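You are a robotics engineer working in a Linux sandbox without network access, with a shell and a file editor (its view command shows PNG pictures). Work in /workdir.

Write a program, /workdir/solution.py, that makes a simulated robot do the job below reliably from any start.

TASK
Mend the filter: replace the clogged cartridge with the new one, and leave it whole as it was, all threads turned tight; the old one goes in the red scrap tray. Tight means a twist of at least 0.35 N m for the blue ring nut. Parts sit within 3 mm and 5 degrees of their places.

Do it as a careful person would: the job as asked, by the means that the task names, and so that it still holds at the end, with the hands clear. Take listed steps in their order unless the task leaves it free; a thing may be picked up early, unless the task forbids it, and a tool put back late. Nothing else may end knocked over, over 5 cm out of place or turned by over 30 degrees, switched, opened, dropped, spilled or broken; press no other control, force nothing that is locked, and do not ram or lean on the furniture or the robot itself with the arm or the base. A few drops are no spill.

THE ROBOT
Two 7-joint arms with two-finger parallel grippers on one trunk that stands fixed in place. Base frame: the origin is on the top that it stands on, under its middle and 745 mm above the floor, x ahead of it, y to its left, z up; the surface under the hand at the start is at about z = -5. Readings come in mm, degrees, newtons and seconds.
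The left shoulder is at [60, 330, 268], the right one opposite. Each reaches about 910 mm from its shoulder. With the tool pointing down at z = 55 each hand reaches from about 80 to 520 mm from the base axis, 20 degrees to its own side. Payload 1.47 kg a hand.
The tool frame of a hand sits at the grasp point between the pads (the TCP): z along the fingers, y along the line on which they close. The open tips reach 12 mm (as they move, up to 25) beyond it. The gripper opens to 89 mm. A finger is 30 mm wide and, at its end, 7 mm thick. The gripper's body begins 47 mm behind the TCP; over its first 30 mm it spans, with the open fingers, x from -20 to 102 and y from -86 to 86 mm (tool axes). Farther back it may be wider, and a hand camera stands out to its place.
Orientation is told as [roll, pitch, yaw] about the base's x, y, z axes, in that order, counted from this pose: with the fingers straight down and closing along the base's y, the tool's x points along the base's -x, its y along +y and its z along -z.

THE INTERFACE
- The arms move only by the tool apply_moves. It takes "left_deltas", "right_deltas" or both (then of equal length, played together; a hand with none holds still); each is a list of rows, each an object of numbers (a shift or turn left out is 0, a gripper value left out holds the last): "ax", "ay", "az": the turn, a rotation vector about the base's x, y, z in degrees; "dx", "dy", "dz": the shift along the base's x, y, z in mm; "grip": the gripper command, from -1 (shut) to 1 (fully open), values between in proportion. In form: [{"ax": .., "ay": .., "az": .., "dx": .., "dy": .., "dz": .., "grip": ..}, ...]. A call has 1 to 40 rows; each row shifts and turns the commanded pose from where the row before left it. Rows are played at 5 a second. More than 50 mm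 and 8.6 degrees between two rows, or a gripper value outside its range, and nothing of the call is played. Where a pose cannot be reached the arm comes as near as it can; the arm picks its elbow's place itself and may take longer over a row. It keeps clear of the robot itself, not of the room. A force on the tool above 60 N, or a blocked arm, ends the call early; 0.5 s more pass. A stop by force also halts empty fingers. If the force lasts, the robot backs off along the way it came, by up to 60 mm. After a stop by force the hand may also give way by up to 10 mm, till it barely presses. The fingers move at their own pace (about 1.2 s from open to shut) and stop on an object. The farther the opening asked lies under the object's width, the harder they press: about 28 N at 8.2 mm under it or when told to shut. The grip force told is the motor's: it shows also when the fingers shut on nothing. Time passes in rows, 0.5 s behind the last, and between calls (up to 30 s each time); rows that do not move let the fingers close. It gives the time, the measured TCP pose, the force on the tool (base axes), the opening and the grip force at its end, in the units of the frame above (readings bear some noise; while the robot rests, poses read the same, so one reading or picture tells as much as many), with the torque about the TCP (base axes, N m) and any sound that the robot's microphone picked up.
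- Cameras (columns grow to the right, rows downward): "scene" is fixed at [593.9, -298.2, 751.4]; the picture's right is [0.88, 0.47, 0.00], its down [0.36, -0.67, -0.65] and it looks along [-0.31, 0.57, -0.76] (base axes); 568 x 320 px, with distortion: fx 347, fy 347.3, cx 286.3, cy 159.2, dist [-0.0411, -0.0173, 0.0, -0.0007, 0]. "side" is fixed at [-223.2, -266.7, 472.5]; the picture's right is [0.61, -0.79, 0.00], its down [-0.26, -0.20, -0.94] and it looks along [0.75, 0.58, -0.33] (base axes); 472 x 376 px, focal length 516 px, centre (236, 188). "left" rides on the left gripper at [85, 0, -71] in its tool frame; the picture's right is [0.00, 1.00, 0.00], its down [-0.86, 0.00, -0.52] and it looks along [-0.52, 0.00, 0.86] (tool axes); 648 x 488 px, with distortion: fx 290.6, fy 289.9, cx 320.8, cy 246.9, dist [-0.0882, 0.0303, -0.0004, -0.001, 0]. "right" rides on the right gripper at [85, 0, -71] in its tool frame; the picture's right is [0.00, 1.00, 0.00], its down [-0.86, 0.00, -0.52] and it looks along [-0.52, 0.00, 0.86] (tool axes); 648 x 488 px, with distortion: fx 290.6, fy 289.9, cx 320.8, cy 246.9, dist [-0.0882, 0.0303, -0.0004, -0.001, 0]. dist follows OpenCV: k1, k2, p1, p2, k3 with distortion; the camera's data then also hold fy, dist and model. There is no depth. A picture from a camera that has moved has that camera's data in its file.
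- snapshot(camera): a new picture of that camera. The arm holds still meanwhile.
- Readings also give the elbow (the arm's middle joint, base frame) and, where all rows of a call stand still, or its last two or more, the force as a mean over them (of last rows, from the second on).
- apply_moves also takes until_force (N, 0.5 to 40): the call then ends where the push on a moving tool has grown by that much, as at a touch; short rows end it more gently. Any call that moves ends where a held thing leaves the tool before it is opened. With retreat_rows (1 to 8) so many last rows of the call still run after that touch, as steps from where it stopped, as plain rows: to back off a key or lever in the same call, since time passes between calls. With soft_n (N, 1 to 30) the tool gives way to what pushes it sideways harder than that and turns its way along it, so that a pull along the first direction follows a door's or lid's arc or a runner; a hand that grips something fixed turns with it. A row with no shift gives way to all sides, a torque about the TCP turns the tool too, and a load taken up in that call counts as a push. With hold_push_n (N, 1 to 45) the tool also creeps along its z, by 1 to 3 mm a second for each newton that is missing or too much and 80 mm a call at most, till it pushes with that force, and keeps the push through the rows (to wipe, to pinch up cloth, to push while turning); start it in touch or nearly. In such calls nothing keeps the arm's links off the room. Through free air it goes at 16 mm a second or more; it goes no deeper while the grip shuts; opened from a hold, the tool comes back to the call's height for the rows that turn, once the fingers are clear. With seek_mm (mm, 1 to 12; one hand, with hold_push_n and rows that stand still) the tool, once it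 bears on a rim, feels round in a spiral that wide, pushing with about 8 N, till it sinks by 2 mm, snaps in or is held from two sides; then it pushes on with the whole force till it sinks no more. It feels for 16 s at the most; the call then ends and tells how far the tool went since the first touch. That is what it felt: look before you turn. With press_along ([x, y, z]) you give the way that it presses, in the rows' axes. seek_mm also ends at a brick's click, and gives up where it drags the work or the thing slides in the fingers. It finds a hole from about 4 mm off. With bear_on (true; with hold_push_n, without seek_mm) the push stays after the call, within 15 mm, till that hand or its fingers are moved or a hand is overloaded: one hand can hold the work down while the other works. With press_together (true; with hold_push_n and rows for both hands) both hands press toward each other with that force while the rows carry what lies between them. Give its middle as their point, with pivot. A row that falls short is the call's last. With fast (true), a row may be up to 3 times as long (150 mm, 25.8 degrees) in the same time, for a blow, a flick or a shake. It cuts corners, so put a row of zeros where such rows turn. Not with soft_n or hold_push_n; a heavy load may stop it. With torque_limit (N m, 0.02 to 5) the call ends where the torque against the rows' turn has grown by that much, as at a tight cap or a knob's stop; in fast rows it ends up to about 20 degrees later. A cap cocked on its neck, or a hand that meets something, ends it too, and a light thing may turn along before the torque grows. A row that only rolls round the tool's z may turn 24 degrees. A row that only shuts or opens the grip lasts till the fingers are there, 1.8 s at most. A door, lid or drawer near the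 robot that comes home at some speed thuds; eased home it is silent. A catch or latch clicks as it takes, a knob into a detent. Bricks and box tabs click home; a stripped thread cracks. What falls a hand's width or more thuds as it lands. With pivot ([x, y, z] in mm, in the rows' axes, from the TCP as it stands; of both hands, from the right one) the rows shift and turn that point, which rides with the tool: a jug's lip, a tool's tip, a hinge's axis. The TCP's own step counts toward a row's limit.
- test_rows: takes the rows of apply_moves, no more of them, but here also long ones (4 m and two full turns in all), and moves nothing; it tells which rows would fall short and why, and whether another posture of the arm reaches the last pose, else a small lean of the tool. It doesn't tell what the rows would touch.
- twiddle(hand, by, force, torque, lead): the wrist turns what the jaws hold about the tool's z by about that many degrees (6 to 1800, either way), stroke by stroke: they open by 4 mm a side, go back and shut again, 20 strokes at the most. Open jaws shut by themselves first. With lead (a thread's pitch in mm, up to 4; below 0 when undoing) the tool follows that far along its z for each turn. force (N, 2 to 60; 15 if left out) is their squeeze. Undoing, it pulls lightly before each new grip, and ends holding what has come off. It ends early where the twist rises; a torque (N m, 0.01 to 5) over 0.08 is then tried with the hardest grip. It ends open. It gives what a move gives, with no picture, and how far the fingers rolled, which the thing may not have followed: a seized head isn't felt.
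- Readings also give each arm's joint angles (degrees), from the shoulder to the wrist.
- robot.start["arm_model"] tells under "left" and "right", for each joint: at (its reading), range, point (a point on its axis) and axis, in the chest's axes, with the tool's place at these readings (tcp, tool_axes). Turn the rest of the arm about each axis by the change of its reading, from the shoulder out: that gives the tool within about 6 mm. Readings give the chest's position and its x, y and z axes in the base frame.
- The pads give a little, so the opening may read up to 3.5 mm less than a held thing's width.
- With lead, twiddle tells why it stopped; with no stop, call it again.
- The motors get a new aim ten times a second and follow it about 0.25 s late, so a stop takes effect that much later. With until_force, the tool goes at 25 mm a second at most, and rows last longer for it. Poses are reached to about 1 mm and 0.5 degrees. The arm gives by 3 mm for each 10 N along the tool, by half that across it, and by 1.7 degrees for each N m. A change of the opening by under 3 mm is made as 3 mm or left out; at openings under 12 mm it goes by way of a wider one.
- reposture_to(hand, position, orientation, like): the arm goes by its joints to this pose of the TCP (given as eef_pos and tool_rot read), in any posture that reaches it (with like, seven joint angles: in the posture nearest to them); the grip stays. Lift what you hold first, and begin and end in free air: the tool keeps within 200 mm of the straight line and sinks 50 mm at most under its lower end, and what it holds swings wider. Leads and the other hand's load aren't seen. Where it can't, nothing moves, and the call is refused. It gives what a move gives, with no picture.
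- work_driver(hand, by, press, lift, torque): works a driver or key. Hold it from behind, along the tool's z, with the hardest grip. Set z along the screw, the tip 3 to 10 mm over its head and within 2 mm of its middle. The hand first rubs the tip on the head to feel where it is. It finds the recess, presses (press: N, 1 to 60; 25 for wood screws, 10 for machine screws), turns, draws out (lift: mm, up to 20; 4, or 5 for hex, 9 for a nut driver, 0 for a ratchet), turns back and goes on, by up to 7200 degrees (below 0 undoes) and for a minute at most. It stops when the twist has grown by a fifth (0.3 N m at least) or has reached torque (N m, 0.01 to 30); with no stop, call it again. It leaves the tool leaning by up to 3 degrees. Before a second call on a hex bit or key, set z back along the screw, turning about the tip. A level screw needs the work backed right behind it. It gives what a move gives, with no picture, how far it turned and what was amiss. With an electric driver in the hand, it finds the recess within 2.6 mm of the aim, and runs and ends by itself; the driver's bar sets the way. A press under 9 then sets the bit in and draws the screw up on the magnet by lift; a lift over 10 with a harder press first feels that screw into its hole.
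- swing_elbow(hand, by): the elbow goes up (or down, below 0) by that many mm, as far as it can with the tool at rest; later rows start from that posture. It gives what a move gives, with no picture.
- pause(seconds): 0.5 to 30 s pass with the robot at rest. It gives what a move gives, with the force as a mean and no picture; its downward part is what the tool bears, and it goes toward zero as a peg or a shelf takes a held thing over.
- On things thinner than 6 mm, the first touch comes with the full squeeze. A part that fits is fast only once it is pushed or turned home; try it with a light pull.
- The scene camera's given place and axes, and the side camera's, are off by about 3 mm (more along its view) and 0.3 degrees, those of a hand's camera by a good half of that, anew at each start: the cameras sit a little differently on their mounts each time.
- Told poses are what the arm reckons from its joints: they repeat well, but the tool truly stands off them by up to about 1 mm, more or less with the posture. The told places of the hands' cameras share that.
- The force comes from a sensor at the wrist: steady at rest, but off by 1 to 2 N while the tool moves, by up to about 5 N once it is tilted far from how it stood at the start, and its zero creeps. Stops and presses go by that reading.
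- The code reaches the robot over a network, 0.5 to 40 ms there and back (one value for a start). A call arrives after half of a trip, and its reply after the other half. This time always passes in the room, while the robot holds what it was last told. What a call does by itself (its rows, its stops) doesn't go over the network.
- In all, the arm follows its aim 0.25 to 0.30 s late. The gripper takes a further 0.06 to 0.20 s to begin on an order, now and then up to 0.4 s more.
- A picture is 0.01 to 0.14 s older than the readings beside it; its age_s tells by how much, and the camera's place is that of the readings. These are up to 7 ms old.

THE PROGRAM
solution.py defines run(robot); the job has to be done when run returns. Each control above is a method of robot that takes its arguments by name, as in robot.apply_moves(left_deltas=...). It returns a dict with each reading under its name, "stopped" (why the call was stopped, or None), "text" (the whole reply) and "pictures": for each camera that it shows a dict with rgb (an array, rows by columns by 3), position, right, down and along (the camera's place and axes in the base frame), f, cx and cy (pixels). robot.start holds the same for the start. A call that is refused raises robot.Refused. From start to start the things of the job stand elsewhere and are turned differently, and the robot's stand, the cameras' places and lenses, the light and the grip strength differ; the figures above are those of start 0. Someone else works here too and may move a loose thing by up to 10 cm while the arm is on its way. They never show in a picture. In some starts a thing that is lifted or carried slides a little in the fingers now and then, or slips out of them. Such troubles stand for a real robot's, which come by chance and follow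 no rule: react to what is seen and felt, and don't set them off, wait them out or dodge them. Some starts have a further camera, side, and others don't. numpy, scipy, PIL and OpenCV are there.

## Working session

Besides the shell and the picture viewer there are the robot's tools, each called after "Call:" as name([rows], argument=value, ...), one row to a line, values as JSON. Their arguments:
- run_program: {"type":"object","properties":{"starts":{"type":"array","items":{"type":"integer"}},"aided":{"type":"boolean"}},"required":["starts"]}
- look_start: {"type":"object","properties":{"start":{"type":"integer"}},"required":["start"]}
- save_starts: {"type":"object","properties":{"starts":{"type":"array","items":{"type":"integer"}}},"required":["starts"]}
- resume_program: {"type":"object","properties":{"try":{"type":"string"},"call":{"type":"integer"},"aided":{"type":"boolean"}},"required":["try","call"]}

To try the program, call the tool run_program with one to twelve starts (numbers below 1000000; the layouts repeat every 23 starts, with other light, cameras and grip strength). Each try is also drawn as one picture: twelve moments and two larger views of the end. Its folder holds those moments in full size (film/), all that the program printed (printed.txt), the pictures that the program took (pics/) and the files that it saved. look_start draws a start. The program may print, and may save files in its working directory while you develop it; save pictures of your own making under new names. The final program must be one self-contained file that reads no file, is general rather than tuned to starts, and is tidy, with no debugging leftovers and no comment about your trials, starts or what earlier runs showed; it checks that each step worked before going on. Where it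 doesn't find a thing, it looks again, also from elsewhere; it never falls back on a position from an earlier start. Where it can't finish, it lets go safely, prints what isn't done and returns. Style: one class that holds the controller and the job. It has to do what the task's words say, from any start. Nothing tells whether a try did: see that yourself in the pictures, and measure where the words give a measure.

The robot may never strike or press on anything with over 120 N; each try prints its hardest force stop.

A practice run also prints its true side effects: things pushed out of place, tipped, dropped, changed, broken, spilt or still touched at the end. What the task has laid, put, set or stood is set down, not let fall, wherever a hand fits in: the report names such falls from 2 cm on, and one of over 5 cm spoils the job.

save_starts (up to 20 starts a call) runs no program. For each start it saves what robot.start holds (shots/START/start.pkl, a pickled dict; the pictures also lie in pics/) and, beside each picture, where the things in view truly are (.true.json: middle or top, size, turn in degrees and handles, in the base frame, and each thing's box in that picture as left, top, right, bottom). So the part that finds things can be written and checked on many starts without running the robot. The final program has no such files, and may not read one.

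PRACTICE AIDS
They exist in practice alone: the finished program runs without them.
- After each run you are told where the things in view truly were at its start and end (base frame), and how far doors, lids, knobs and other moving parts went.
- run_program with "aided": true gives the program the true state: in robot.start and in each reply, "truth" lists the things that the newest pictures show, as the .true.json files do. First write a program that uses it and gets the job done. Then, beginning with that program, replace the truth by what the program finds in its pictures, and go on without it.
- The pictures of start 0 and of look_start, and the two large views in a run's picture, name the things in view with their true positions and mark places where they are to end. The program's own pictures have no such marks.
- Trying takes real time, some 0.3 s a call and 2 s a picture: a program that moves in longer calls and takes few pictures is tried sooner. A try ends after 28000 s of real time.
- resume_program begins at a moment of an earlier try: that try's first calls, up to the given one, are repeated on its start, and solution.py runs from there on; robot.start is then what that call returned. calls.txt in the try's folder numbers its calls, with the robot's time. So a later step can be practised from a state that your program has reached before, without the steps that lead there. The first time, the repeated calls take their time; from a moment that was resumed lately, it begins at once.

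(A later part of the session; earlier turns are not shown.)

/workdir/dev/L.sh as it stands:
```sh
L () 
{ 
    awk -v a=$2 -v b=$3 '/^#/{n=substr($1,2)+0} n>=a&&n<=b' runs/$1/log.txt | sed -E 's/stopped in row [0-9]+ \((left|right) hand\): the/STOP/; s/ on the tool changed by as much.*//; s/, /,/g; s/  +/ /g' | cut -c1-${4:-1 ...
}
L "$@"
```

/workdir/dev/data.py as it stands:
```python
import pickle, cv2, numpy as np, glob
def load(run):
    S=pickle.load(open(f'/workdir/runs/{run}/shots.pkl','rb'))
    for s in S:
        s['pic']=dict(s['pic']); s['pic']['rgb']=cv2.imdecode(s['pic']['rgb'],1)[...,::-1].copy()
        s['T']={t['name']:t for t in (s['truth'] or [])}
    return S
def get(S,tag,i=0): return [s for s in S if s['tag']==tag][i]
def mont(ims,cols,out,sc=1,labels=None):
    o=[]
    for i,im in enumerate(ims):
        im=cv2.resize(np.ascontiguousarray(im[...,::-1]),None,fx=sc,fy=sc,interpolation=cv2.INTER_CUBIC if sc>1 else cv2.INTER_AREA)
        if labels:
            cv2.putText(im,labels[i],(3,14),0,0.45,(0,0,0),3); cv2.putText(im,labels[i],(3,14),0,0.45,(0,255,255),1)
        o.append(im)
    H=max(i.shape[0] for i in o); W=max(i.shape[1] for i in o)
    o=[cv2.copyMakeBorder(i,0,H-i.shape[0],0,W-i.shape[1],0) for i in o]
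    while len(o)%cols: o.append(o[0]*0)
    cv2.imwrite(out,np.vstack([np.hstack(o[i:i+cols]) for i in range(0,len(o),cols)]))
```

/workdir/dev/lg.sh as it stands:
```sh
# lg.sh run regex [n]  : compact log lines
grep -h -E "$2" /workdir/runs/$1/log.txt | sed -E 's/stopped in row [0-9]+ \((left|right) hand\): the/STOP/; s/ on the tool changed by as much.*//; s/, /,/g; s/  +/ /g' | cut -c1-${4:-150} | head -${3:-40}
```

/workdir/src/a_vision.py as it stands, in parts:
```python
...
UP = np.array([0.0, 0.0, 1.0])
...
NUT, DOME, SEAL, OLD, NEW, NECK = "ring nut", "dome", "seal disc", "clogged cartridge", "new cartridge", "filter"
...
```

View /workdir/v.png

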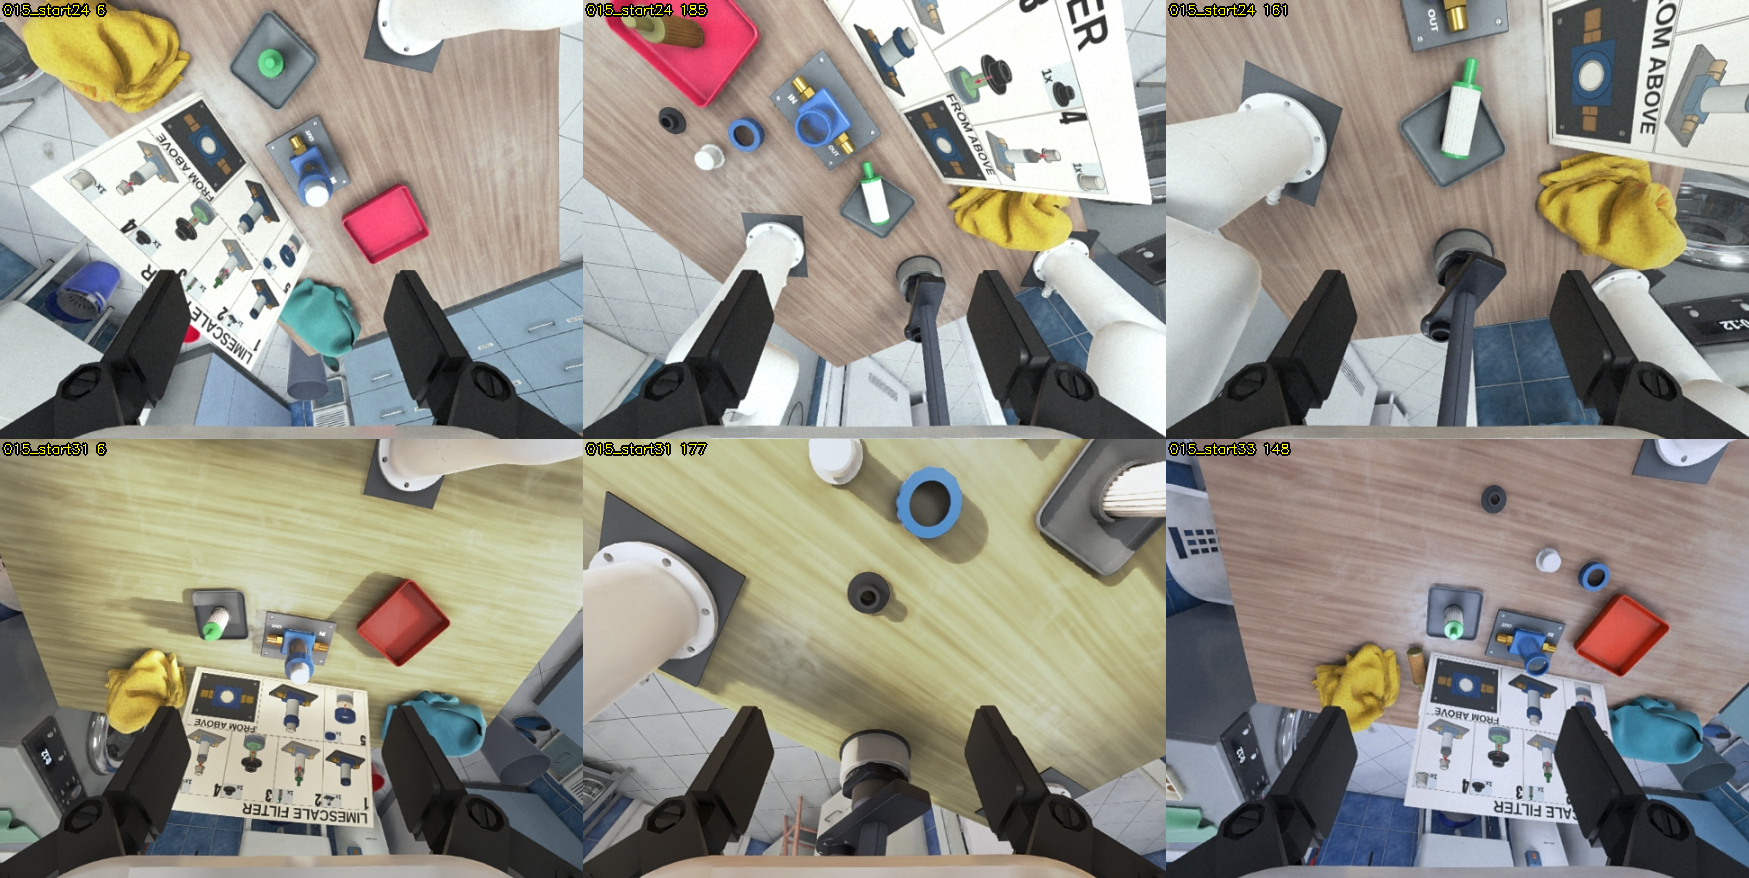

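```bash
cd /workdir && cp solution.py dev/solution_015.py && cat > solution.py <<'E'
import numpy as np
def run(robot):
    def mv(n=1,**k):
        r=robot.apply_moves(left_deltas=[k]*n+[{},{}]); f=r.get('left_mean force',r['left_wrist_force'])
        print(r['left_eef_pos'],[round(x,1) for x in f],r['left_torque'],r['stopped'] or '',[l for l in r['text'].split('\n') if 'heard' in l] or ''); return r,f[2]
    r,f=mv(4,dz=-2)
    for i in range(22):
        r,f=mv(dz=-2,dx=-0.3*(f>3),dy=0.17*(f>3))
        if f>45: break
    t=robot.test_rows(left_deltas=[dict(dz=100),dict(ay=60),dict(dx=600)]); print(t['text'][:900]); print([k for k in t if not k.startswith(('left','right'))])
    t=robot.test_rows(left_deltas=[dict(dz=100),dict(ay=20)]); print(t['text'][:500])
E
```

```text
(no output)
```

Call:
resume_program(try="015_start25", call=195, aided=true)

```text
start 25: the program ran to its end; ended at 367 s after 25 calls; force stops 0; side effects: filter seal is still touched; picture: runs/016_start25/film.png
truly, at the start (base frame, mm): new cartridge middle [290.0, 41.0, 58.0], turned -144.0 degrees; white filter dome middle [443.0, 111.0, 142.0], turned -148.0 degrees; blue ring nut middle [443.0, 111.0, 123.0], turned -148.0 degrees; clogged cartridge middle [443.0, 111.0, 90.0], turned -148.0 degrees; filter scrap top [574.0, 278.0, 0.0], turned -162.0 degrees; limescale filter leaflet middle [558.0, -27.0, 128.0], turned -147.0 degrees; limescale filter middle [443.0, 111.0, 58.0], turned -148.0 degrees; spares tray middle [290.0, 41.0, 4.0], turned -144.0 degrees; red scrap tray middle [574.0, 278.0, 11.0], turned -162.0 degrees; yellow t-shirt middle [257.0, -233.0, 31.0], its own corners (two of the hem, then the upper outer ends) [[218.0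, -163.0, -3.0], [274.0, -217.0, -3.0], [182.0, -299.0, -3.0], [287.0, -143.0, -2.0]], the middle of its top edge [261.0, -339.0, -3.0], 17% lying open
truly, at the end (base frame, mm): new cartridge middle [444.0, 110.0, 90.0], turned -123.0 degrees; black seal disc middle [445.0, 109.0, 138.0], turned 153.0 degrees; white filter dome middle [328.0, 200.0, 13.0], turned 96.0 degrees; blue ring nut middle [405.0, 252.0, 7.0], turned -130.0 degrees; clogged cartridge middle [573.0, 278.0, 58.0], turned -121.0 degrees; filter scrap top [574.0, 278.0, 0.0], turned -162.0 degrees; limescale filter middle [444.0, 111.0, 58.0], turned -148.0 degrees; limescale filter leaflet middle [558.0, -27.0, 128.0], turned -147.0 degrees; spares tray middle [290.0, 41.0, 4.0], turned -144.0 degrees; red scrap tray middle [574.0, 278.0, 11.0], turned -162.0 degrees; yellow t-shirt middle [257.0, -233.0, 31.0], its own corners (two of the hem, then the upper outer ends) [[218.0, -163.0, -3.0], [274.0, -217.0, -3.0], [182.0, -299.0, -3.0], [287.0, -143.0, -2.0]], the middle of its top edge [261.0, -339.0, -3.0], 17% lying open
[442.6, 110.2, 180.5] [0.3, -0.2, -0.1] [0.03, 0.05, 0.0]  
[442.6, 110.2, 178.5] [0.4, -0.2, -0.0] [0.01, 0.06, 0.0]  
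[443.0, 110.2, 177.2] [0.3, -0.1, 1.2] [0.04, 0.04, 0.0]  
[443.3, 110.1, 177.2] [-0.1, 0.3, 4.2] [0.04, 0.11, 0.0]  
[443.5, 110.3, 177.1] [-0.6, 0.0, 7.2] [0.02, 0.18, 0.0]  
[443.5, 110.0, 177.2] [-0.6, 0.7, 10.2] [0.09, 0.17, 0.0]  
[443.5, 109.8, 177.1] [-1.1, 0.4, 13.2] [0.01, 0.15, 0.0]  
[443.6, 109.7, 177.1] [-3.0, 1.8, 17.1] [0.07, 0.19, 0.01]  
[443.6, 109.8, 177.1] [-3.4, 1.3, 20.1] [0.06, 0.21, 0.0]  
[443.6, 109.8, 177.0] [-5.0, 2.2, 23.7] [0.1, 0.27, 0.01]  
[443.6, 109.7, 177.0] [-5.4, 3.7, 27.0] [0.16, 0.27, 0.01]  
[443.5, 109.7, 176.9] [-5.7, 3.4, 29.9] [0.14, 0.25, 0.0]  
[443.6, 109.7, 176.8] [-7.5, 4.3, 33.6] [0.15, 0.3, 0.01]  
[444.1, 109.6, 175.2] [-6.4, 3.2, 33.7] [0.09, 0.24, 0.0]  
[444.1, 109.5, 175.1] [-6.5, 4.3, 36.3] [0.15, 0.25, 0.01]  
[444.4, 109.8, 172.8] [-4.7, 3.1, 35.9] [0.08, 0.19, -0.01]  
[444.7, 110.0, 170.5] [-4.5, 2.6, 35.2] [0.06, 0.21, -0.01]  
[444.6, 109.9, 170.2] [-4.2, 3.7, 37.1] [0.11, 0.21, 0.0]  
[444.4, 109.9, 168.4] [-4.7, 4.1, 37.9] [0.13, 0.25, -0.01]  
[444.3, 110.0, 167.1] [-4.5, 3.0, 38.6] [0.1, 0.23, -0.01]  
[444.4, 110.1, 165.2] [-4.5, 3.0, 38.5] [0.08, 0.19, 0.0]  
[444.4, 109.8, 163.2] [-4.3, 2.8, 38.3] [0.09, 0.2, -0.01]  
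[444.3, 110.1, 161.4] [-3.3, 1.4, 37.9] [0.04, 0.16, 0.0]  
left hand would fall short: row 3 (row 3: the arm is stretched; short by 551.0 mm and 0.0 degrees; no clear posture reaches the last pose from here)
['stopped', 'text', 'truth', 'pictures']
every row is in reach
```

```bash
cd /workdir && cp dev/solution_015.py solution.py
bash dev/lg.sh 015_start32 'tighten |tighten/bear|true limescale|twists|regrip_nut/grip.*gap 5' 44 150 | sed 's/fit\///'; python3 - <<'E'
import sys
sys.path.insert(0,'dev')
from data import *
from scipy.spatial.transform import Rotation as R
np.set_printoptions(precision=1,suppress=True)
TN={'ring nut':('blue ring nut',1.6),'dome':('white filter dome',20),'seal disc':('black seal disc',9),'clogged cartridge':('clogged cartridge',-29),'new cartridge':('new cartridge',-29)}
for r in (28,31,33):
    S=load(f'015_start{r}')
    for s in S:
        if s['load'] and TN[s['load'][0]][0] in s['T']:
            n,h=TN[s['load'][0]]; t=s['T'][n]; rd=s['read']; T=R.from_euler('xyz',rd['left_tool_rot'],degrees=True)
            c=T.inv().apply(np.array(t['centre'])-rd['left_eef_pos']); d=c-s['hold'][0]-h*s['size']*s['hold'][1]
            if np.abs(d).max()>2.2 or t['tilt']>1: print(r,s['n'],s['tag'][-28:],n,d,t['tilt'])
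E
```

```text
 true limescale filter [387,97,-9,111,-121,0]
#36 unscrew/regrip_nut/grip l t55 [387.9,97.1,131.0] [-0.1,0.1,-5.4] F [-0.1,-0.1,0.1] T 0.01 gap 55.2 j7 -148
#41 unscrew/regrip_nut/grip l t65 [388.3,97.0,132.8] [-0.1,0.0,-5.4] F [0.1,0.3,0.0] T 0.0 gap 54.8 j7 -150
#46 unscrew/regrip_nut/grip l t76 [387.7,97.3,133.4] [0.0,-0.1,24.8] F [-0.1,0.5,0.1] T 0.01 gap 54.8 j7 -120
#51 unscrew/regrip_nut/grip l t86 [387.0,97.0,135.7] [0.1,-0.2,24.8] F [-0.2,0.3,0.0] T 0.01 gap 54.8 j7 -120
#58 unscrew/regrip_nut/grip l t99 [387.6,97.2,137.7] [-0.1,-0.1,24.8] F [-0.5,0.2,1.1] T 0.0 gap 54.8 j7 -120
#256 tighten/regrip_nut/grip l t451 [389.3,96.8,136.3] [0.2,-0.1,-65.3] F [0.0,-0.3,0.2] T 0.01 gap 54.8 j7 148
#257 tighten/bear_down l t452 [389.4,96.7,136.3] [0.2,-0.1,-65.3] F [-0.7,0.1,2.5] T 0.01 gap 54.8 j7 148
#258 tighten l t459 [389.3,95.3,135.2] [0.1,0.2,84.2] F [2.5,-6.0,0.2] T 0.05 gap 54.8 j7 -62
#262 tighten/regrip_nut/grip l t466 [389.5,96.0,135.0] [0.2,0.1,-65.6] F [-0.2,-0.3,0.4] T 0.01 gap 55.2 j7 148
#263 tighten/bear_down l t467 [389.5,96.0,135.0] [0.2,0.1,-65.6] F [-1.0,0.4,2.7] T 0.01 gap 55.2 j7 148
#264 tighten l t473 [389.3,96.0,133.6] [0.1,0.1,84.4] F [-0.1,-0.4,0.3] T -0.01 gap 55.2 j7 -62
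#268 tighten/regrip_nut/grip l t480 [389.2,95.9,134.4] [0.3,0.0,-65.4] F [0.1,-0.3,0.2] T 0.01 gap 55.2 j7 148
#269 tighten/bear_down l t481 [389.3,95.9,134.4] [0.3,0.0,-65.4] F [-1.9,1.0,4.7] T 0.01 gap 55.2 j7 148
#270 tighten l t488 [389.3,96.1,132.9] [0.2,0.0,84.4] F [-0.8,0.0,2.9] T 0.06 gap 55.2 j7 -62
#274 tighten/regrip_nut/grip l t494 [389.0,96.3,133.5] [0.4,-0.1,-65.5] F [0.1,-0.2,0.1] T 0.01 gap 55.2 j7 148
#275 tighten/bear_down l t495 [389.0,96.3,133.5] [0.4,-0.1,-65.5] F [-0.9,0.4,2.5] T 0.01 gap 55.2 j7 148
#276 tighten l t501 [389.4,96.0,132.1] [0.5,0.2,84.2] F [4.1,-3.4,0.0] T 0.06 gap 55.2 j7 -62
#280 tighten/regrip_nut/grip l t508 [389.5,96.0,132.0] [0.1,0.0,-65.7] F [1.6,-1.3,0.0] T 0.01 gap 55.2 j7 148
#281 tighten/bear_down l t509 [389.5,96.0,132.0] [0.1,0.0,-65.7] F [1.9,-2.2,1.5] T 0.01 gap 55.2 j7 148
#282 tighten l t516 [389.0,96.0,130.8] [-0.3,0.0,84.2] F [2.1,-3.2,0.2] T 0.01 gap 55.2 j7 -61
#286 tighten/regrip_nut/grip l t522 [389.2,96.1,131.2] [0.1,-0.1,-65.7] F [0.1,-0.3,0.2] T 0.03 gap 55.2 j7 148
#287 tighten/bear_down l t523 [389.2,96.1,131.2] [0.1,-0.1,-65.7] F [-1.0,0.4,2.6] T 0.02 gap 55.2 j7 148
#288 tighten l t526 [389.4,96.0,130.7] [0.1,0.0,-152.8] F [0.8,0.0,0.6] T -0.09 gap 55.2 j7 61 STOP torque grew by the amount asked; the commanded
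#289 tighten/bear_down l t528 [389.4,96.0,130.7] [0.2,0.1,-152.7] F [-3.4,3.2,18.1] T -0.11 gap 55.2 j7 61
 * twists [0.2 0.25 0.06 0.06]
#299 tighten/bear_down l t540 [389.2,96.3,130.5] [0.4,0.3,-156.9] F [-0.0,-0.5,4.1] T 0.03 gap 55.2 j7 57
#303 tighten/regrip_nut/grip l t545 [389.1,96.2,130.9] [0.0,-0.2,-67.0] F [-0.2,-0.1,0.2] T 0.01 gap 55.2 j7 146
#304 tighten/bear_down l t546 [389.1,96.2,130.9] [0.0,-0.2,-67.0] F [-2.0,1.2,4.4] T 0.01 gap 55.2 j7 146
#305 tighten l t547 [389.4,95.7,130.8] [0.1,-0.3,-78.0] F [0.2,-2.0,0.1] T -0.01 gap 54.4 j7 135 STOP torque grew by the amount asked; the command
#306 tighten/bear_down l t549 [389.4,95.8,130.8] [0.2,-0.5,-78.0] F [-4.1,-0.8,17.5] T 0.01 gap 54.4 j7 135
 * twists [0.2 0.02 0.06]
#313 tighten/bear_down l t558 [389.3,95.6,130.8] [0.4,-0.3,-80.8] F [-0.9,-1.7,3.8] T -0.02 gap 54.4 j7 132
#317 tighten/regrip_nut/grip l t562 [389.2,96.4,128.8] [-0.1,-0.2,-80.8] F [0.1,-0.0,0.3] T 0.01 gap 54.4 j7 132
#318 tighten/bear_down l t564 [389.2,96.4,128.8] [-0.1,-0.2,-80.8] F [1.4,-2.0,1.7] T 0.01 gap 54.4 j7 132
#319 tighten l t564 [389.1,98.3,128.9] [-0.2,-0.3,-82.7] F [-1.2,3.2,3.5] T -0.04 gap 53.5 j7 130 STOP torque grew by the amount asked; the comman
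#320 tighten/bear_down l t566 [389.1,98.3,128.9] [-0.2,-0.3,-82.7] F [-3.3,5.2,19.6] T -0.03 gap 53.5 j7 130
 * twists [0.2 0.06 0.05]
#327 tighten/bear_down l t575 [389.3,98.4,129.0] [-0.3,-0.6,-85.6] F [-1.6,2.9,6.4] T 0.0 gap 53.5 j7 126
#331 tighten/regrip_nut/grip l t580 [389.1,96.7,127.9] [0.1,-0.4,-85.6] F [-0.3,0.3,1.4] T 0.03 gap 53.5 j7 128
#332 tighten/bear_down l t581 [389.1,96.7,127.9] [0.1,-0.4,-85.6] F [0.0,-0.7,3.7] T 0.03 gap 53.5 j7 128
#333 tighten l t582 [389.4,97.1,127.8] [0.0,-0.2,-87.6] F [0.8,1.1,0.2] T -0.01 gap 53.2 j7 126 STOP torque grew by the amount asked; the commande
#334 tighten/bear_down l t584 [389.4,97.1,127.8] [0.0,-0.2,-87.5] F [-3.4,3.7,18.0] T 0.04 gap 53.2 j7 126
 * twists [0.2 0.02 0.02]
28 57 park blue ring nut [-0.4  0.9 -3.6] 0
28 58 _down/recheck_hold/hand_view blue ring nut [-0.4  0.9 -3.6] 0
28 77 park white filter dome [-0.6  0.9 -3.3] 0
28 78 _down/recheck_hold/hand_view white filter dome [-0.6  0.9 -3.3] 0
28 110 park black seal disc [-0.1  0.8 -3.6] 0
28 111 _down/recheck_hold/hand_view black seal disc [-0.1  0.8 -3.6] 0
28 164 fit/locate/views_around new cartridge [ 0.5  0.5 -2.3] 0
28 165 fit/recheck_hold/hand_view new cartridge [-0.3 -0.2 -2.4] 0
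28 215 fit/locate/views_around white filter dome [ 0.2 -0.3 -2.8] 0
28 218 fit/locate/views_around white filter dome [ 0.3  0.5 -3.2] 0
28 219 fit/recheck_hold/hand_view white filter dome [ 0.3  0.5 -3.2] 0
28 240 fit/locate/views_around blue ring nut [ 0.3 -0.4 -3. ] 0
28 243 fit/locate/views_around blue ring nut [0.1 0.5 2.3] 0
28 244 fit/recheck_hold/hand_view blue ring nut [0.1 0.5 2.3] 0
31 110 park black seal disc [-0.3 -0.1  3.4] 0
31 111 _down/recheck_hold/hand_view black seal disc [-0.3 -0.1  3.4] 0
33 57 park blue ring nut [ 0.1  0.5 -4.7] 1
33 59 park blue ring nut [ 0.3 -0.1 -4. ] 0
33 60 _down/recheck_hold/hand_view blue ring nut [ 0.3 -0.1 -4. ] 0
33 79 park white filter dome [-0.2  0.3 -4.7] 0
33 80 _down/recheck_hold/hand_view white filter dome [-0.2  0.3 -3.7] 0
33 101 _over/recheck_hold/hand_view black seal disc [ -0.2  -0.2 -13.4] 0
```

```bash
cd /workdir && bash dev/L.sh 015_start30 280 420 400 | grep -E "roll l|tighten l|bear|grip l.*gap 5|true lime|\* " | grep -v "regrip_nut/roll\|locate" | sed -E 's/fit\/tighten\/?//; s/ t[0-9]+ / /; s/STOP.*/STOP/; s/twist_on\/roll l//' | cut -c1-110 | tail -34; bash dev/L.sh 015_start32 340 440 400 | grep -E "roll l|tighten l|bear|grip l.*gap 5|true lime|\* " | grep -v "regrip_nut/roll\|locate" | sed -E 's/fit\/tighten\/?//; s/ t[0-9]+ / /; s/STOP.*/STOP/; s/twist_on\/roll l//' | cut -c1-110; grep -B9 "missed the seal" runs/015_start29/log.txt | cut -c1-150
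```

```text
#295 regrip_nut/grip l [358.0,201.6,134.9] [-0.2,-0.2,-83.6] F [1.2,1.4,0.3] T 0.01 gap 55.7 j7 108
#296 bear_down l [357.9,201.6,134.9] [-0.2,-0.2,-83.6] F [2.5,-0.3,1.9] T 0.0 gap 55.7 j7 108
#297  l [357.1,201.8,134.9] [-0.1,-0.2,-105.0] F [5.1,0.8,0.2] T 0.02 gap 55.7 j7 88 STOP
#298 bear_down l [357.2,201.8,134.4] [-0.2,-0.2,-104.8] F [-4.6,2.1,19.6] T 0.13 gap 55.7 j7 88
#299  [357.2,201.8,134.1] [-0.1,-0.2,-105.7] F [-4.0,0.5,17.3] T 0.23 gap 55.7 j7 88
#302  [357.1,201.7,132.6] [0.0,-0.1,-106.8] F [-2.5,-0.3,14.9] T 0.56 gap 55.7 j7 87
#305  [357.0,201.9,131.2] [-0.1,-0.4,-108.2] F [-2.6,-0.6,13.1] T 0.17 gap 55.7 j7 85
#308  [356.7,202.3,130.7] [-0.2,-0.4,-110.0] F [-3.7,0.1,11.9] T 0.42 gap 55.7 j7 83
#311  [356.5,202.4,130.3] [-0.2,-0.3,-111.2] F [-3.1,0.1,11.9] T 0.23 gap 55.7 j7 82
#314  [356.1,202.5,130.0] [-0.2,-0.5,-112.8] F [-4.4,1.5,11.2] T 0.35 gap 55.7 j7 81
#317  [355.9,202.6,129.6] [-0.3,-0.4,-114.0] F [-4.7,1.5,10.8] T 0.54 gap 55.7 j7 80
#320  [355.8,202.6,129.2] [-0.3,-0.5,-115.6] F [-4.3,1.6,9.1] T 0.49 gap 55.7 j7 78
#323  [355.4,202.7,129.0] [-0.4,-0.4,-117.1] F [-4.7,1.9,9.2] T 0.6 gap 55.7 j7 77
#326  [355.1,203.3,128.9] [-0.3,-0.1,-118.6] F [-6.1,3.7,10.7] T 0.66 gap 55.7 j7 76
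#329  [355.0,204.2,128.6] [-0.2,-0.3,-120.1] F [-6.2,3.3,10.6] T 0.63 gap 55.7 j7 74
#332  [355.2,204.1,128.5] [-0.3,-0.2,-121.1] F [-5.3,5.0,11.0] T 0.77 gap 55.7 j7 73
#335  [355.7,203.8,128.5] [-0.4,-0.1,-122.7] F [-3.3,4.3,8.0] T 0.69 gap 55.7 j7 72
 * twists [0.2 0.13 0.46 0.17 0.4 0.14 0.35 0.34 0.47 0.25 0.29 0.49 0.59 0.31]
#338 bear_down l [356.3,203.1,128.4] [-0.4,0.0,-123.8] F [2.4,4.2,-1.8] T 0.13 gap 55.7 j7 71
#342 regrip_nut/grip l [357.2,202.3,128.2] [0.0,-0.1,-64.3] F [0.8,1.4,0.9] T 0.28 gap 55.7 j7 126
#343 bear_down l [357.5,201.8,128.2] [-0.1,-0.2,-64.4] F [2.2,-0.4,2.3] T -0.03 gap 55.0 j7 126
#344  l [356.2,203.4,127.8] [-0.1,-0.2,-68.2] F [-5.9,1.9,6.4] T -0.67 gap 55.0 j7 122 STOP
#345 bear_down l [356.5,203.1,127.5] [0.0,-0.7,-67.4] F [-2.9,0.6,16.1] T -0.21 gap 55.0 j7 122
#346  [356.6,203.1,127.3] [0.0,-0.7,-67.9] F [-3.7,-0.6,16.5] T 0.47 gap 55.0 j7 122
#349  [356.8,203.0,127.1] [-0.1,-0.6,-69.2] F [-3.7,-0.2,16.9] T 0.59 gap 55.0 j7 121
#352  [356.8,203.0,126.8] [0.0,-0.7,-70.5] F [-3.3,-0.8,16.2] T 1.01 gap 55.0 j7 119
#355  [356.7,203.0,126.6] [0.0,-0.6,-71.9] F [-2.3,-1.0,13.8] T 0.83 gap 54.7 j7 118
#358  [356.5,203.1,126.3] [0.0,-0.6,-73.3] F [-2.2,-1.1,13.7] T 0.82 gap 54.7 j7 117
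#361  [356.5,203.1,126.2] [0.1,-0.6,-74.7] F [-2.3,-1.4,13.6] T 0.73 gap 54.4 j7 116
#364  [356.5,203.0,126.1] [0.1,-0.6,-76.1] F [-2.5,-1.9,13.5] T 0.89 gap 54.4 j7 114
#367  [356.5,203.0,125.9] [0.0,-0.6,-77.9] F [-2.3,-2.4,13.3] T 0.88 gap 54.1 j7 113
 * twists [0.2 0.36 0.47 0.44 0.44 0.47 0.53 0.56 0.67]
#370 bear_down l [355.6,202.9,125.5] [-0.1,-0.4,-79.6] F [0.8,-0.7,1.2] T -0.02 gap 54.1 j7 111
 true limescale filter [355,204,-4,117,-151,0]
 * twists [0.2 0.02 0.02]
#341 bear_down l [389.4,97.3,127.7] [0.1,-0.3,-90.2] F [0.1,3.0,4.4] T 0.0 gap 53.2 j7 123
#345 regrip_nut/grip l [389.4,97.3,127.8] [0.1,-0.3,-90.2] F [-0.1,-0.2,0.3] T 0.03 gap 53.2 j7 123
#346 bear_down l [389.4,97.3,127.8] [0.1,-0.3,-90.2] F [-1.5,2.9,6.8] T -0.02 gap 53.2 j7 123
#347  l [389.7,96.9,127.5] [0.1,-0.3,-95.1] F [-0.4,-0.9,0.6] T -0.03 gap 53.5 j7 118 STOP
#348 bear_down l [389.8,96.9,127.5] [0.0,-0.4,-95.0] F [-3.9,-0.8,17.4] T 0.03 gap 53.5 j7 118
#349  [389.8,96.9,127.5] [0.1,-0.4,-96.6] F [-3.9,-1.1,17.3] T 0.05 gap 53.5 j7 116
#352  [389.8,96.8,127.5] [0.1,-0.4,-97.8] F [-3.9,-1.1,17.3] T 0.03 gap 53.5 j7 115
 * twists [0.2 0.05 0.03]
#355 bear_down l [389.8,96.8,127.5] [0.1,-0.5,-97.8] F [-0.2,-1.8,3.7] T 0.02 gap 53.5 j7 115
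 * TROUBLE the ring nut does not get tight
 true limescale filter [389,96,-9,111,-131,0]
#366 grasp/grip l [389.7,96.5,130.7] [0.0,0.0,54.8] F [-0.1,-0.4,0.5] T 0.0 gap 53.5 j7 -90
#370 tighten/regrip_nut/grip l [389.9,96.1,131.6] [0.1,-0.1,-65.3] F [-0.5,0.4,1.8] T -0.02 gap 53.5 j7 149
#371 tighten/bear_down l [389.9,96.1,131.6] [0.1,-0.1,-65.2] F [-0.2,-0.7,3.8] T 0.01 gap 53.5 j7 149
#372 tighten l [389.8,97.0,131.3] [0.2,-0.2,-67.2] F [0.3,1.5,0.7] T -0.01 gap 53.2 j7 147 STOP
#373 tighten/bear_down l [389.8,97.0,131.3] [0.3,-0.2,-67.2] F [-3.6,4.1,17.5] T 0.06 gap 53.2 j7 147
#374 tighten/ [389.8,97.0,131.3] [0.4,-0.2,-68.8] F [-3.2,3.7,17.6] T 0.0 gap 53.2 j7 145
#377 tighten/ [389.8,97.0,131.2] [0.5,-0.3,-70.2] F [-3.2,3.6,17.7] T 0.05 gap 53.5 j7 144
 * twists [ 0.2 -0.04 0.02]
#380 tighten/bear_down l [389.7,97.0,131.2] [0.5,-0.3,-70.3] F [0.3,3.0,4.5] T 0.04 gap 53.5 j7 144
#384 tighten/regrip_nut/grip l [389.8,97.0,131.2] [0.5,-0.3,-70.2] F [-0.1,-0.4,0.3] T 0.06 gap 53.5 j7 144
#385 tighten/bear_down l [389.8,97.0,131.2] [0.5,-0.2,-70.2] F [-1.3,2.6,6.4] T 0.03 gap 53.5 j7 144
#386 tighten l [389.5,97.5,130.8] [0.7,-0.2,-141.6] F [3.3,-1.2,0.2] T -0.13 gap 53.2 j7 72 STOP
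#387 tighten/bear_down l [389.3,97.6,130.7] [0.7,0.1,-141.2] F [-3.4,2.6,17.4] T -0.13 gap 53.2 j7 72
#388 tighten/ [389.4,97.6,130.5] [0.6,-0.2,-142.2] F [-3.9,1.9,17.3] T 0.43 gap 53.2 j7 71
#391 tighten/ [389.6,97.6,130.2] [0.7,0.1,-143.5] F [-2.7,1.2,15.3] T 0.53 gap 53.5 j7 70
#394 tighten/ [389.5,97.6,129.8] [0.8,0.1,-144.8] F [-2.9,1.1,15.3] T 0.28 gap 53.5 j7 69
#397 tighten/ [389.3,97.3,129.4] [0.8,0.0,-146.2] F [-2.9,0.9,15.3] T 0.68 gap 53.5 j7 67
#400 tighten/ [389.3,97.3,129.3] [0.8,0.0,-147.6] F [-2.1,-0.0,13.1] T 0.57 gap 53.5 j7 66
#403 tighten/ [389.3,97.3,129.2] [0.8,0.0,-148.8] F [-2.1,-0.1,13.1] T 0.72 gap 53.5 j7 65
#406 tighten/ [389.2,97.3,129.1] [0.8,0.0,-150.2] F [-2.2,-0.2,13.1] T 0.97 gap 53.5 j7 63
 * twists [0.2 0.23 0.42 0.39 0.48 0.57 0.59 0.82]
#409 tighten/bear_down l [389.6,97.2,129.0] [0.8,-0.1,-151.3] F [1.1,-1.3,1.3] T 0.49 gap 53.5 j7 62
 true limescale filter [390,97,-9,111,-134,0]
#184 pick/grasp/locate/views_around/roll l t330 [199.8, 153.4, 194.4] [-0.2, 0.0, 38.2] F [-0.4, -0.1, -0.4] T 0.02 gap 88.9 j7 -81
#185 pick/grasp/locate/views_around/travel l t332 [199.8, 153.5, 194.3] [-0.1, 0.0, 38.5] F [-0.5, -0.1, -0.5] T 0.01 gap 88.9 j7 -81
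   search 12 0.49 [198.26 154.08  -1.16] [-0. -0.  1.]
   refine [198.28 153.95  -3.01] 1.01  [0.48 0.51]
#187 pick/grasp/steer l t334 [199.5, 153.4, 71.4] [0.0, 0.0, 38.5] F [-0.1, -0.3, -0.7] T 0.01 gap 49.0 j7 -81
#188 pick/grasp/steer l t336 [198.6, 154.6, 33.1] [-0.1, 0.0, 38.5] F [-0.4, -0.1, -0.4] T 0.01 gap 49.0 j7 -80
#189 pick/grasp/steer l t338 [198.1, 154.1, 29.4] [-0.1, 0.0, 38.5] F [-0.5, -0.1, -0.4] T 0.01 gap 49.0 j7 -80
#190 pick/grasp/grip l t340 [198.1, 154.1, 29.3] [-0.1, 0.0, 38.5] F [-0.5, -0.1, -0.3] T 0.01 gap 0.0 j7 -80
#191 pick/grasp/grip l t341 [198.1, 154.1, 29.3] [-0.1, 0.0, 38.5] F [-0.5, -0.1, -0.3] T 0.02 gap 49.7 j7 -80
  * TROUBLE the fingers missed the seal disc
```

```bash
cd /workdir && grep -A12 "missed the seal" runs/015_start29/log.txt | grep -E "true|search|refine" | cut -c1-150; for r in 013_start13 013_start21 013_start23 015_start26 015_start27 015_start28 015_start29 015_start30 015_start32; do echo $r $(grep "true blue" runs/$r/log.txt | head -1 | cut -d[ -f2) $(grep "true limescale" runs/$r/log.txt | head -1| cut -d[ -f2) '|' $(grep "true blue" runs/$r/log.txt | tail -1| cut -d[ -f2) $(grep "true limescale" runs/$r/log.txt | tail -1| cut -d[ -f2) $(grep -m1 "unscrew/roll" runs/$r/log.txt | grep -o "T .*"); done; for r in runs/01[35]_*; do echo $r $(grep -c "true red scrap" $r/log.txt) $(grep -c "true spares" $r/log.txt) $(grep -c "search 400" $r/log.txt); done | tr '\n' ';'
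```

```text
      true black seal disc [170, 112, -2, 16, -95, 0]
   search 12 0.0 [197.78 141.95  -3.01] [-0. -0.  1.]
   refine [199.56 144.8   -3.45] 1.01  [0. 0.]
   search 400 0.46 [171.   112.5   -0.39] [0. 0. 1.]
013_start13 341, 227, 111, 133, -90, 0] 341, 227, -2, 120, -90, 0] | 340, 227, 111, 133, -172, 0] 340, 227, -2, 120, -90, 0] T -0.05 gap 55.0 j7 -56
013_start21 431, 104, 117, 139, -146, 0] 431, 104, -1, 126, -146, 0] | 432, 104, 116, 139, 30, 0] 432, 104, -1, 126, -146, 0] T -0.05 gap 58.1 j7 -61
013_start23 436, 144, 104, 125, -105, 0] 436, 144, -5, 113, -105, 0] | 436, 145, 104, 125, 49, 0] 436, 145, -5, 113, -105, 0] T -0.04 gap 52.8 j7 -60
015_start26 394, 85, 103, 123, -124, 0] 394, 85, -2, 111, -124, 0] | 393, 86, 103, 123, 63, 0] 393, 86, -2, 111, -124, 0] T -0.03 gap 51.4 j7 -60
015_start27 380, 67, 106, 127, -122, 0] 380, 67, -1, 115, -122, 0] | 378, 69, 106, 126, -9, 0] 378, 69, -1, 115, -122, 0] T -0.06 gap 52.4 j7 -60
015_start28 428, 11, 99, 120, -93, 0] 428, 11, -8, 108, -93, 0] | 428, 11, 99, 119, 100, 0] 428, 11, -8, 108, -93, 0] T -0.02 gap 52.4 j7 -59
015_start29 422, 214, 108, 129, -89, 0] 422, 214, -2, 116, -89, 0] | 421, 214, 107, 128, -169, 0] 421, 214, -2, 116, -89, 0] T -0.03 gap 53.3 j7 -57
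015_start30 358, 202, 108, 130, -145, 0] 358, 202, -4, 117, -145, 0] | 355, 204, 108, 130, 55, 0] 355, 204, -4, 117, -151, 0] T -0.03 gap 55.7 j7 -63
015_start32 387, 97, 103, 124, -121, 0] 387, 97, -9, 111, -121, 0] | 390, 97, 102, 124, 76, 0] 390, 97, -9, 111, -134, 0] T -0.06 gap 55.2 j7 -59
runs/013_start13 1 1 2;runs/013_start15 2 1 6;runs/013_start21 1 1 2;runs/013_start23 1 1 2;runs/015_start24 1 1 12;runs/015_start25 1 1 34;runs/015_start26 2 1 2;runs/015_start27 1 1 2;runs/015_start28 1 1 2;runs/015_start29 1 1 3;runs/015_start30 1 1 3;runs/015_start31 1 1 19;runs/015_start32 1 1 2;runs/015_start33 1 1 7;
```

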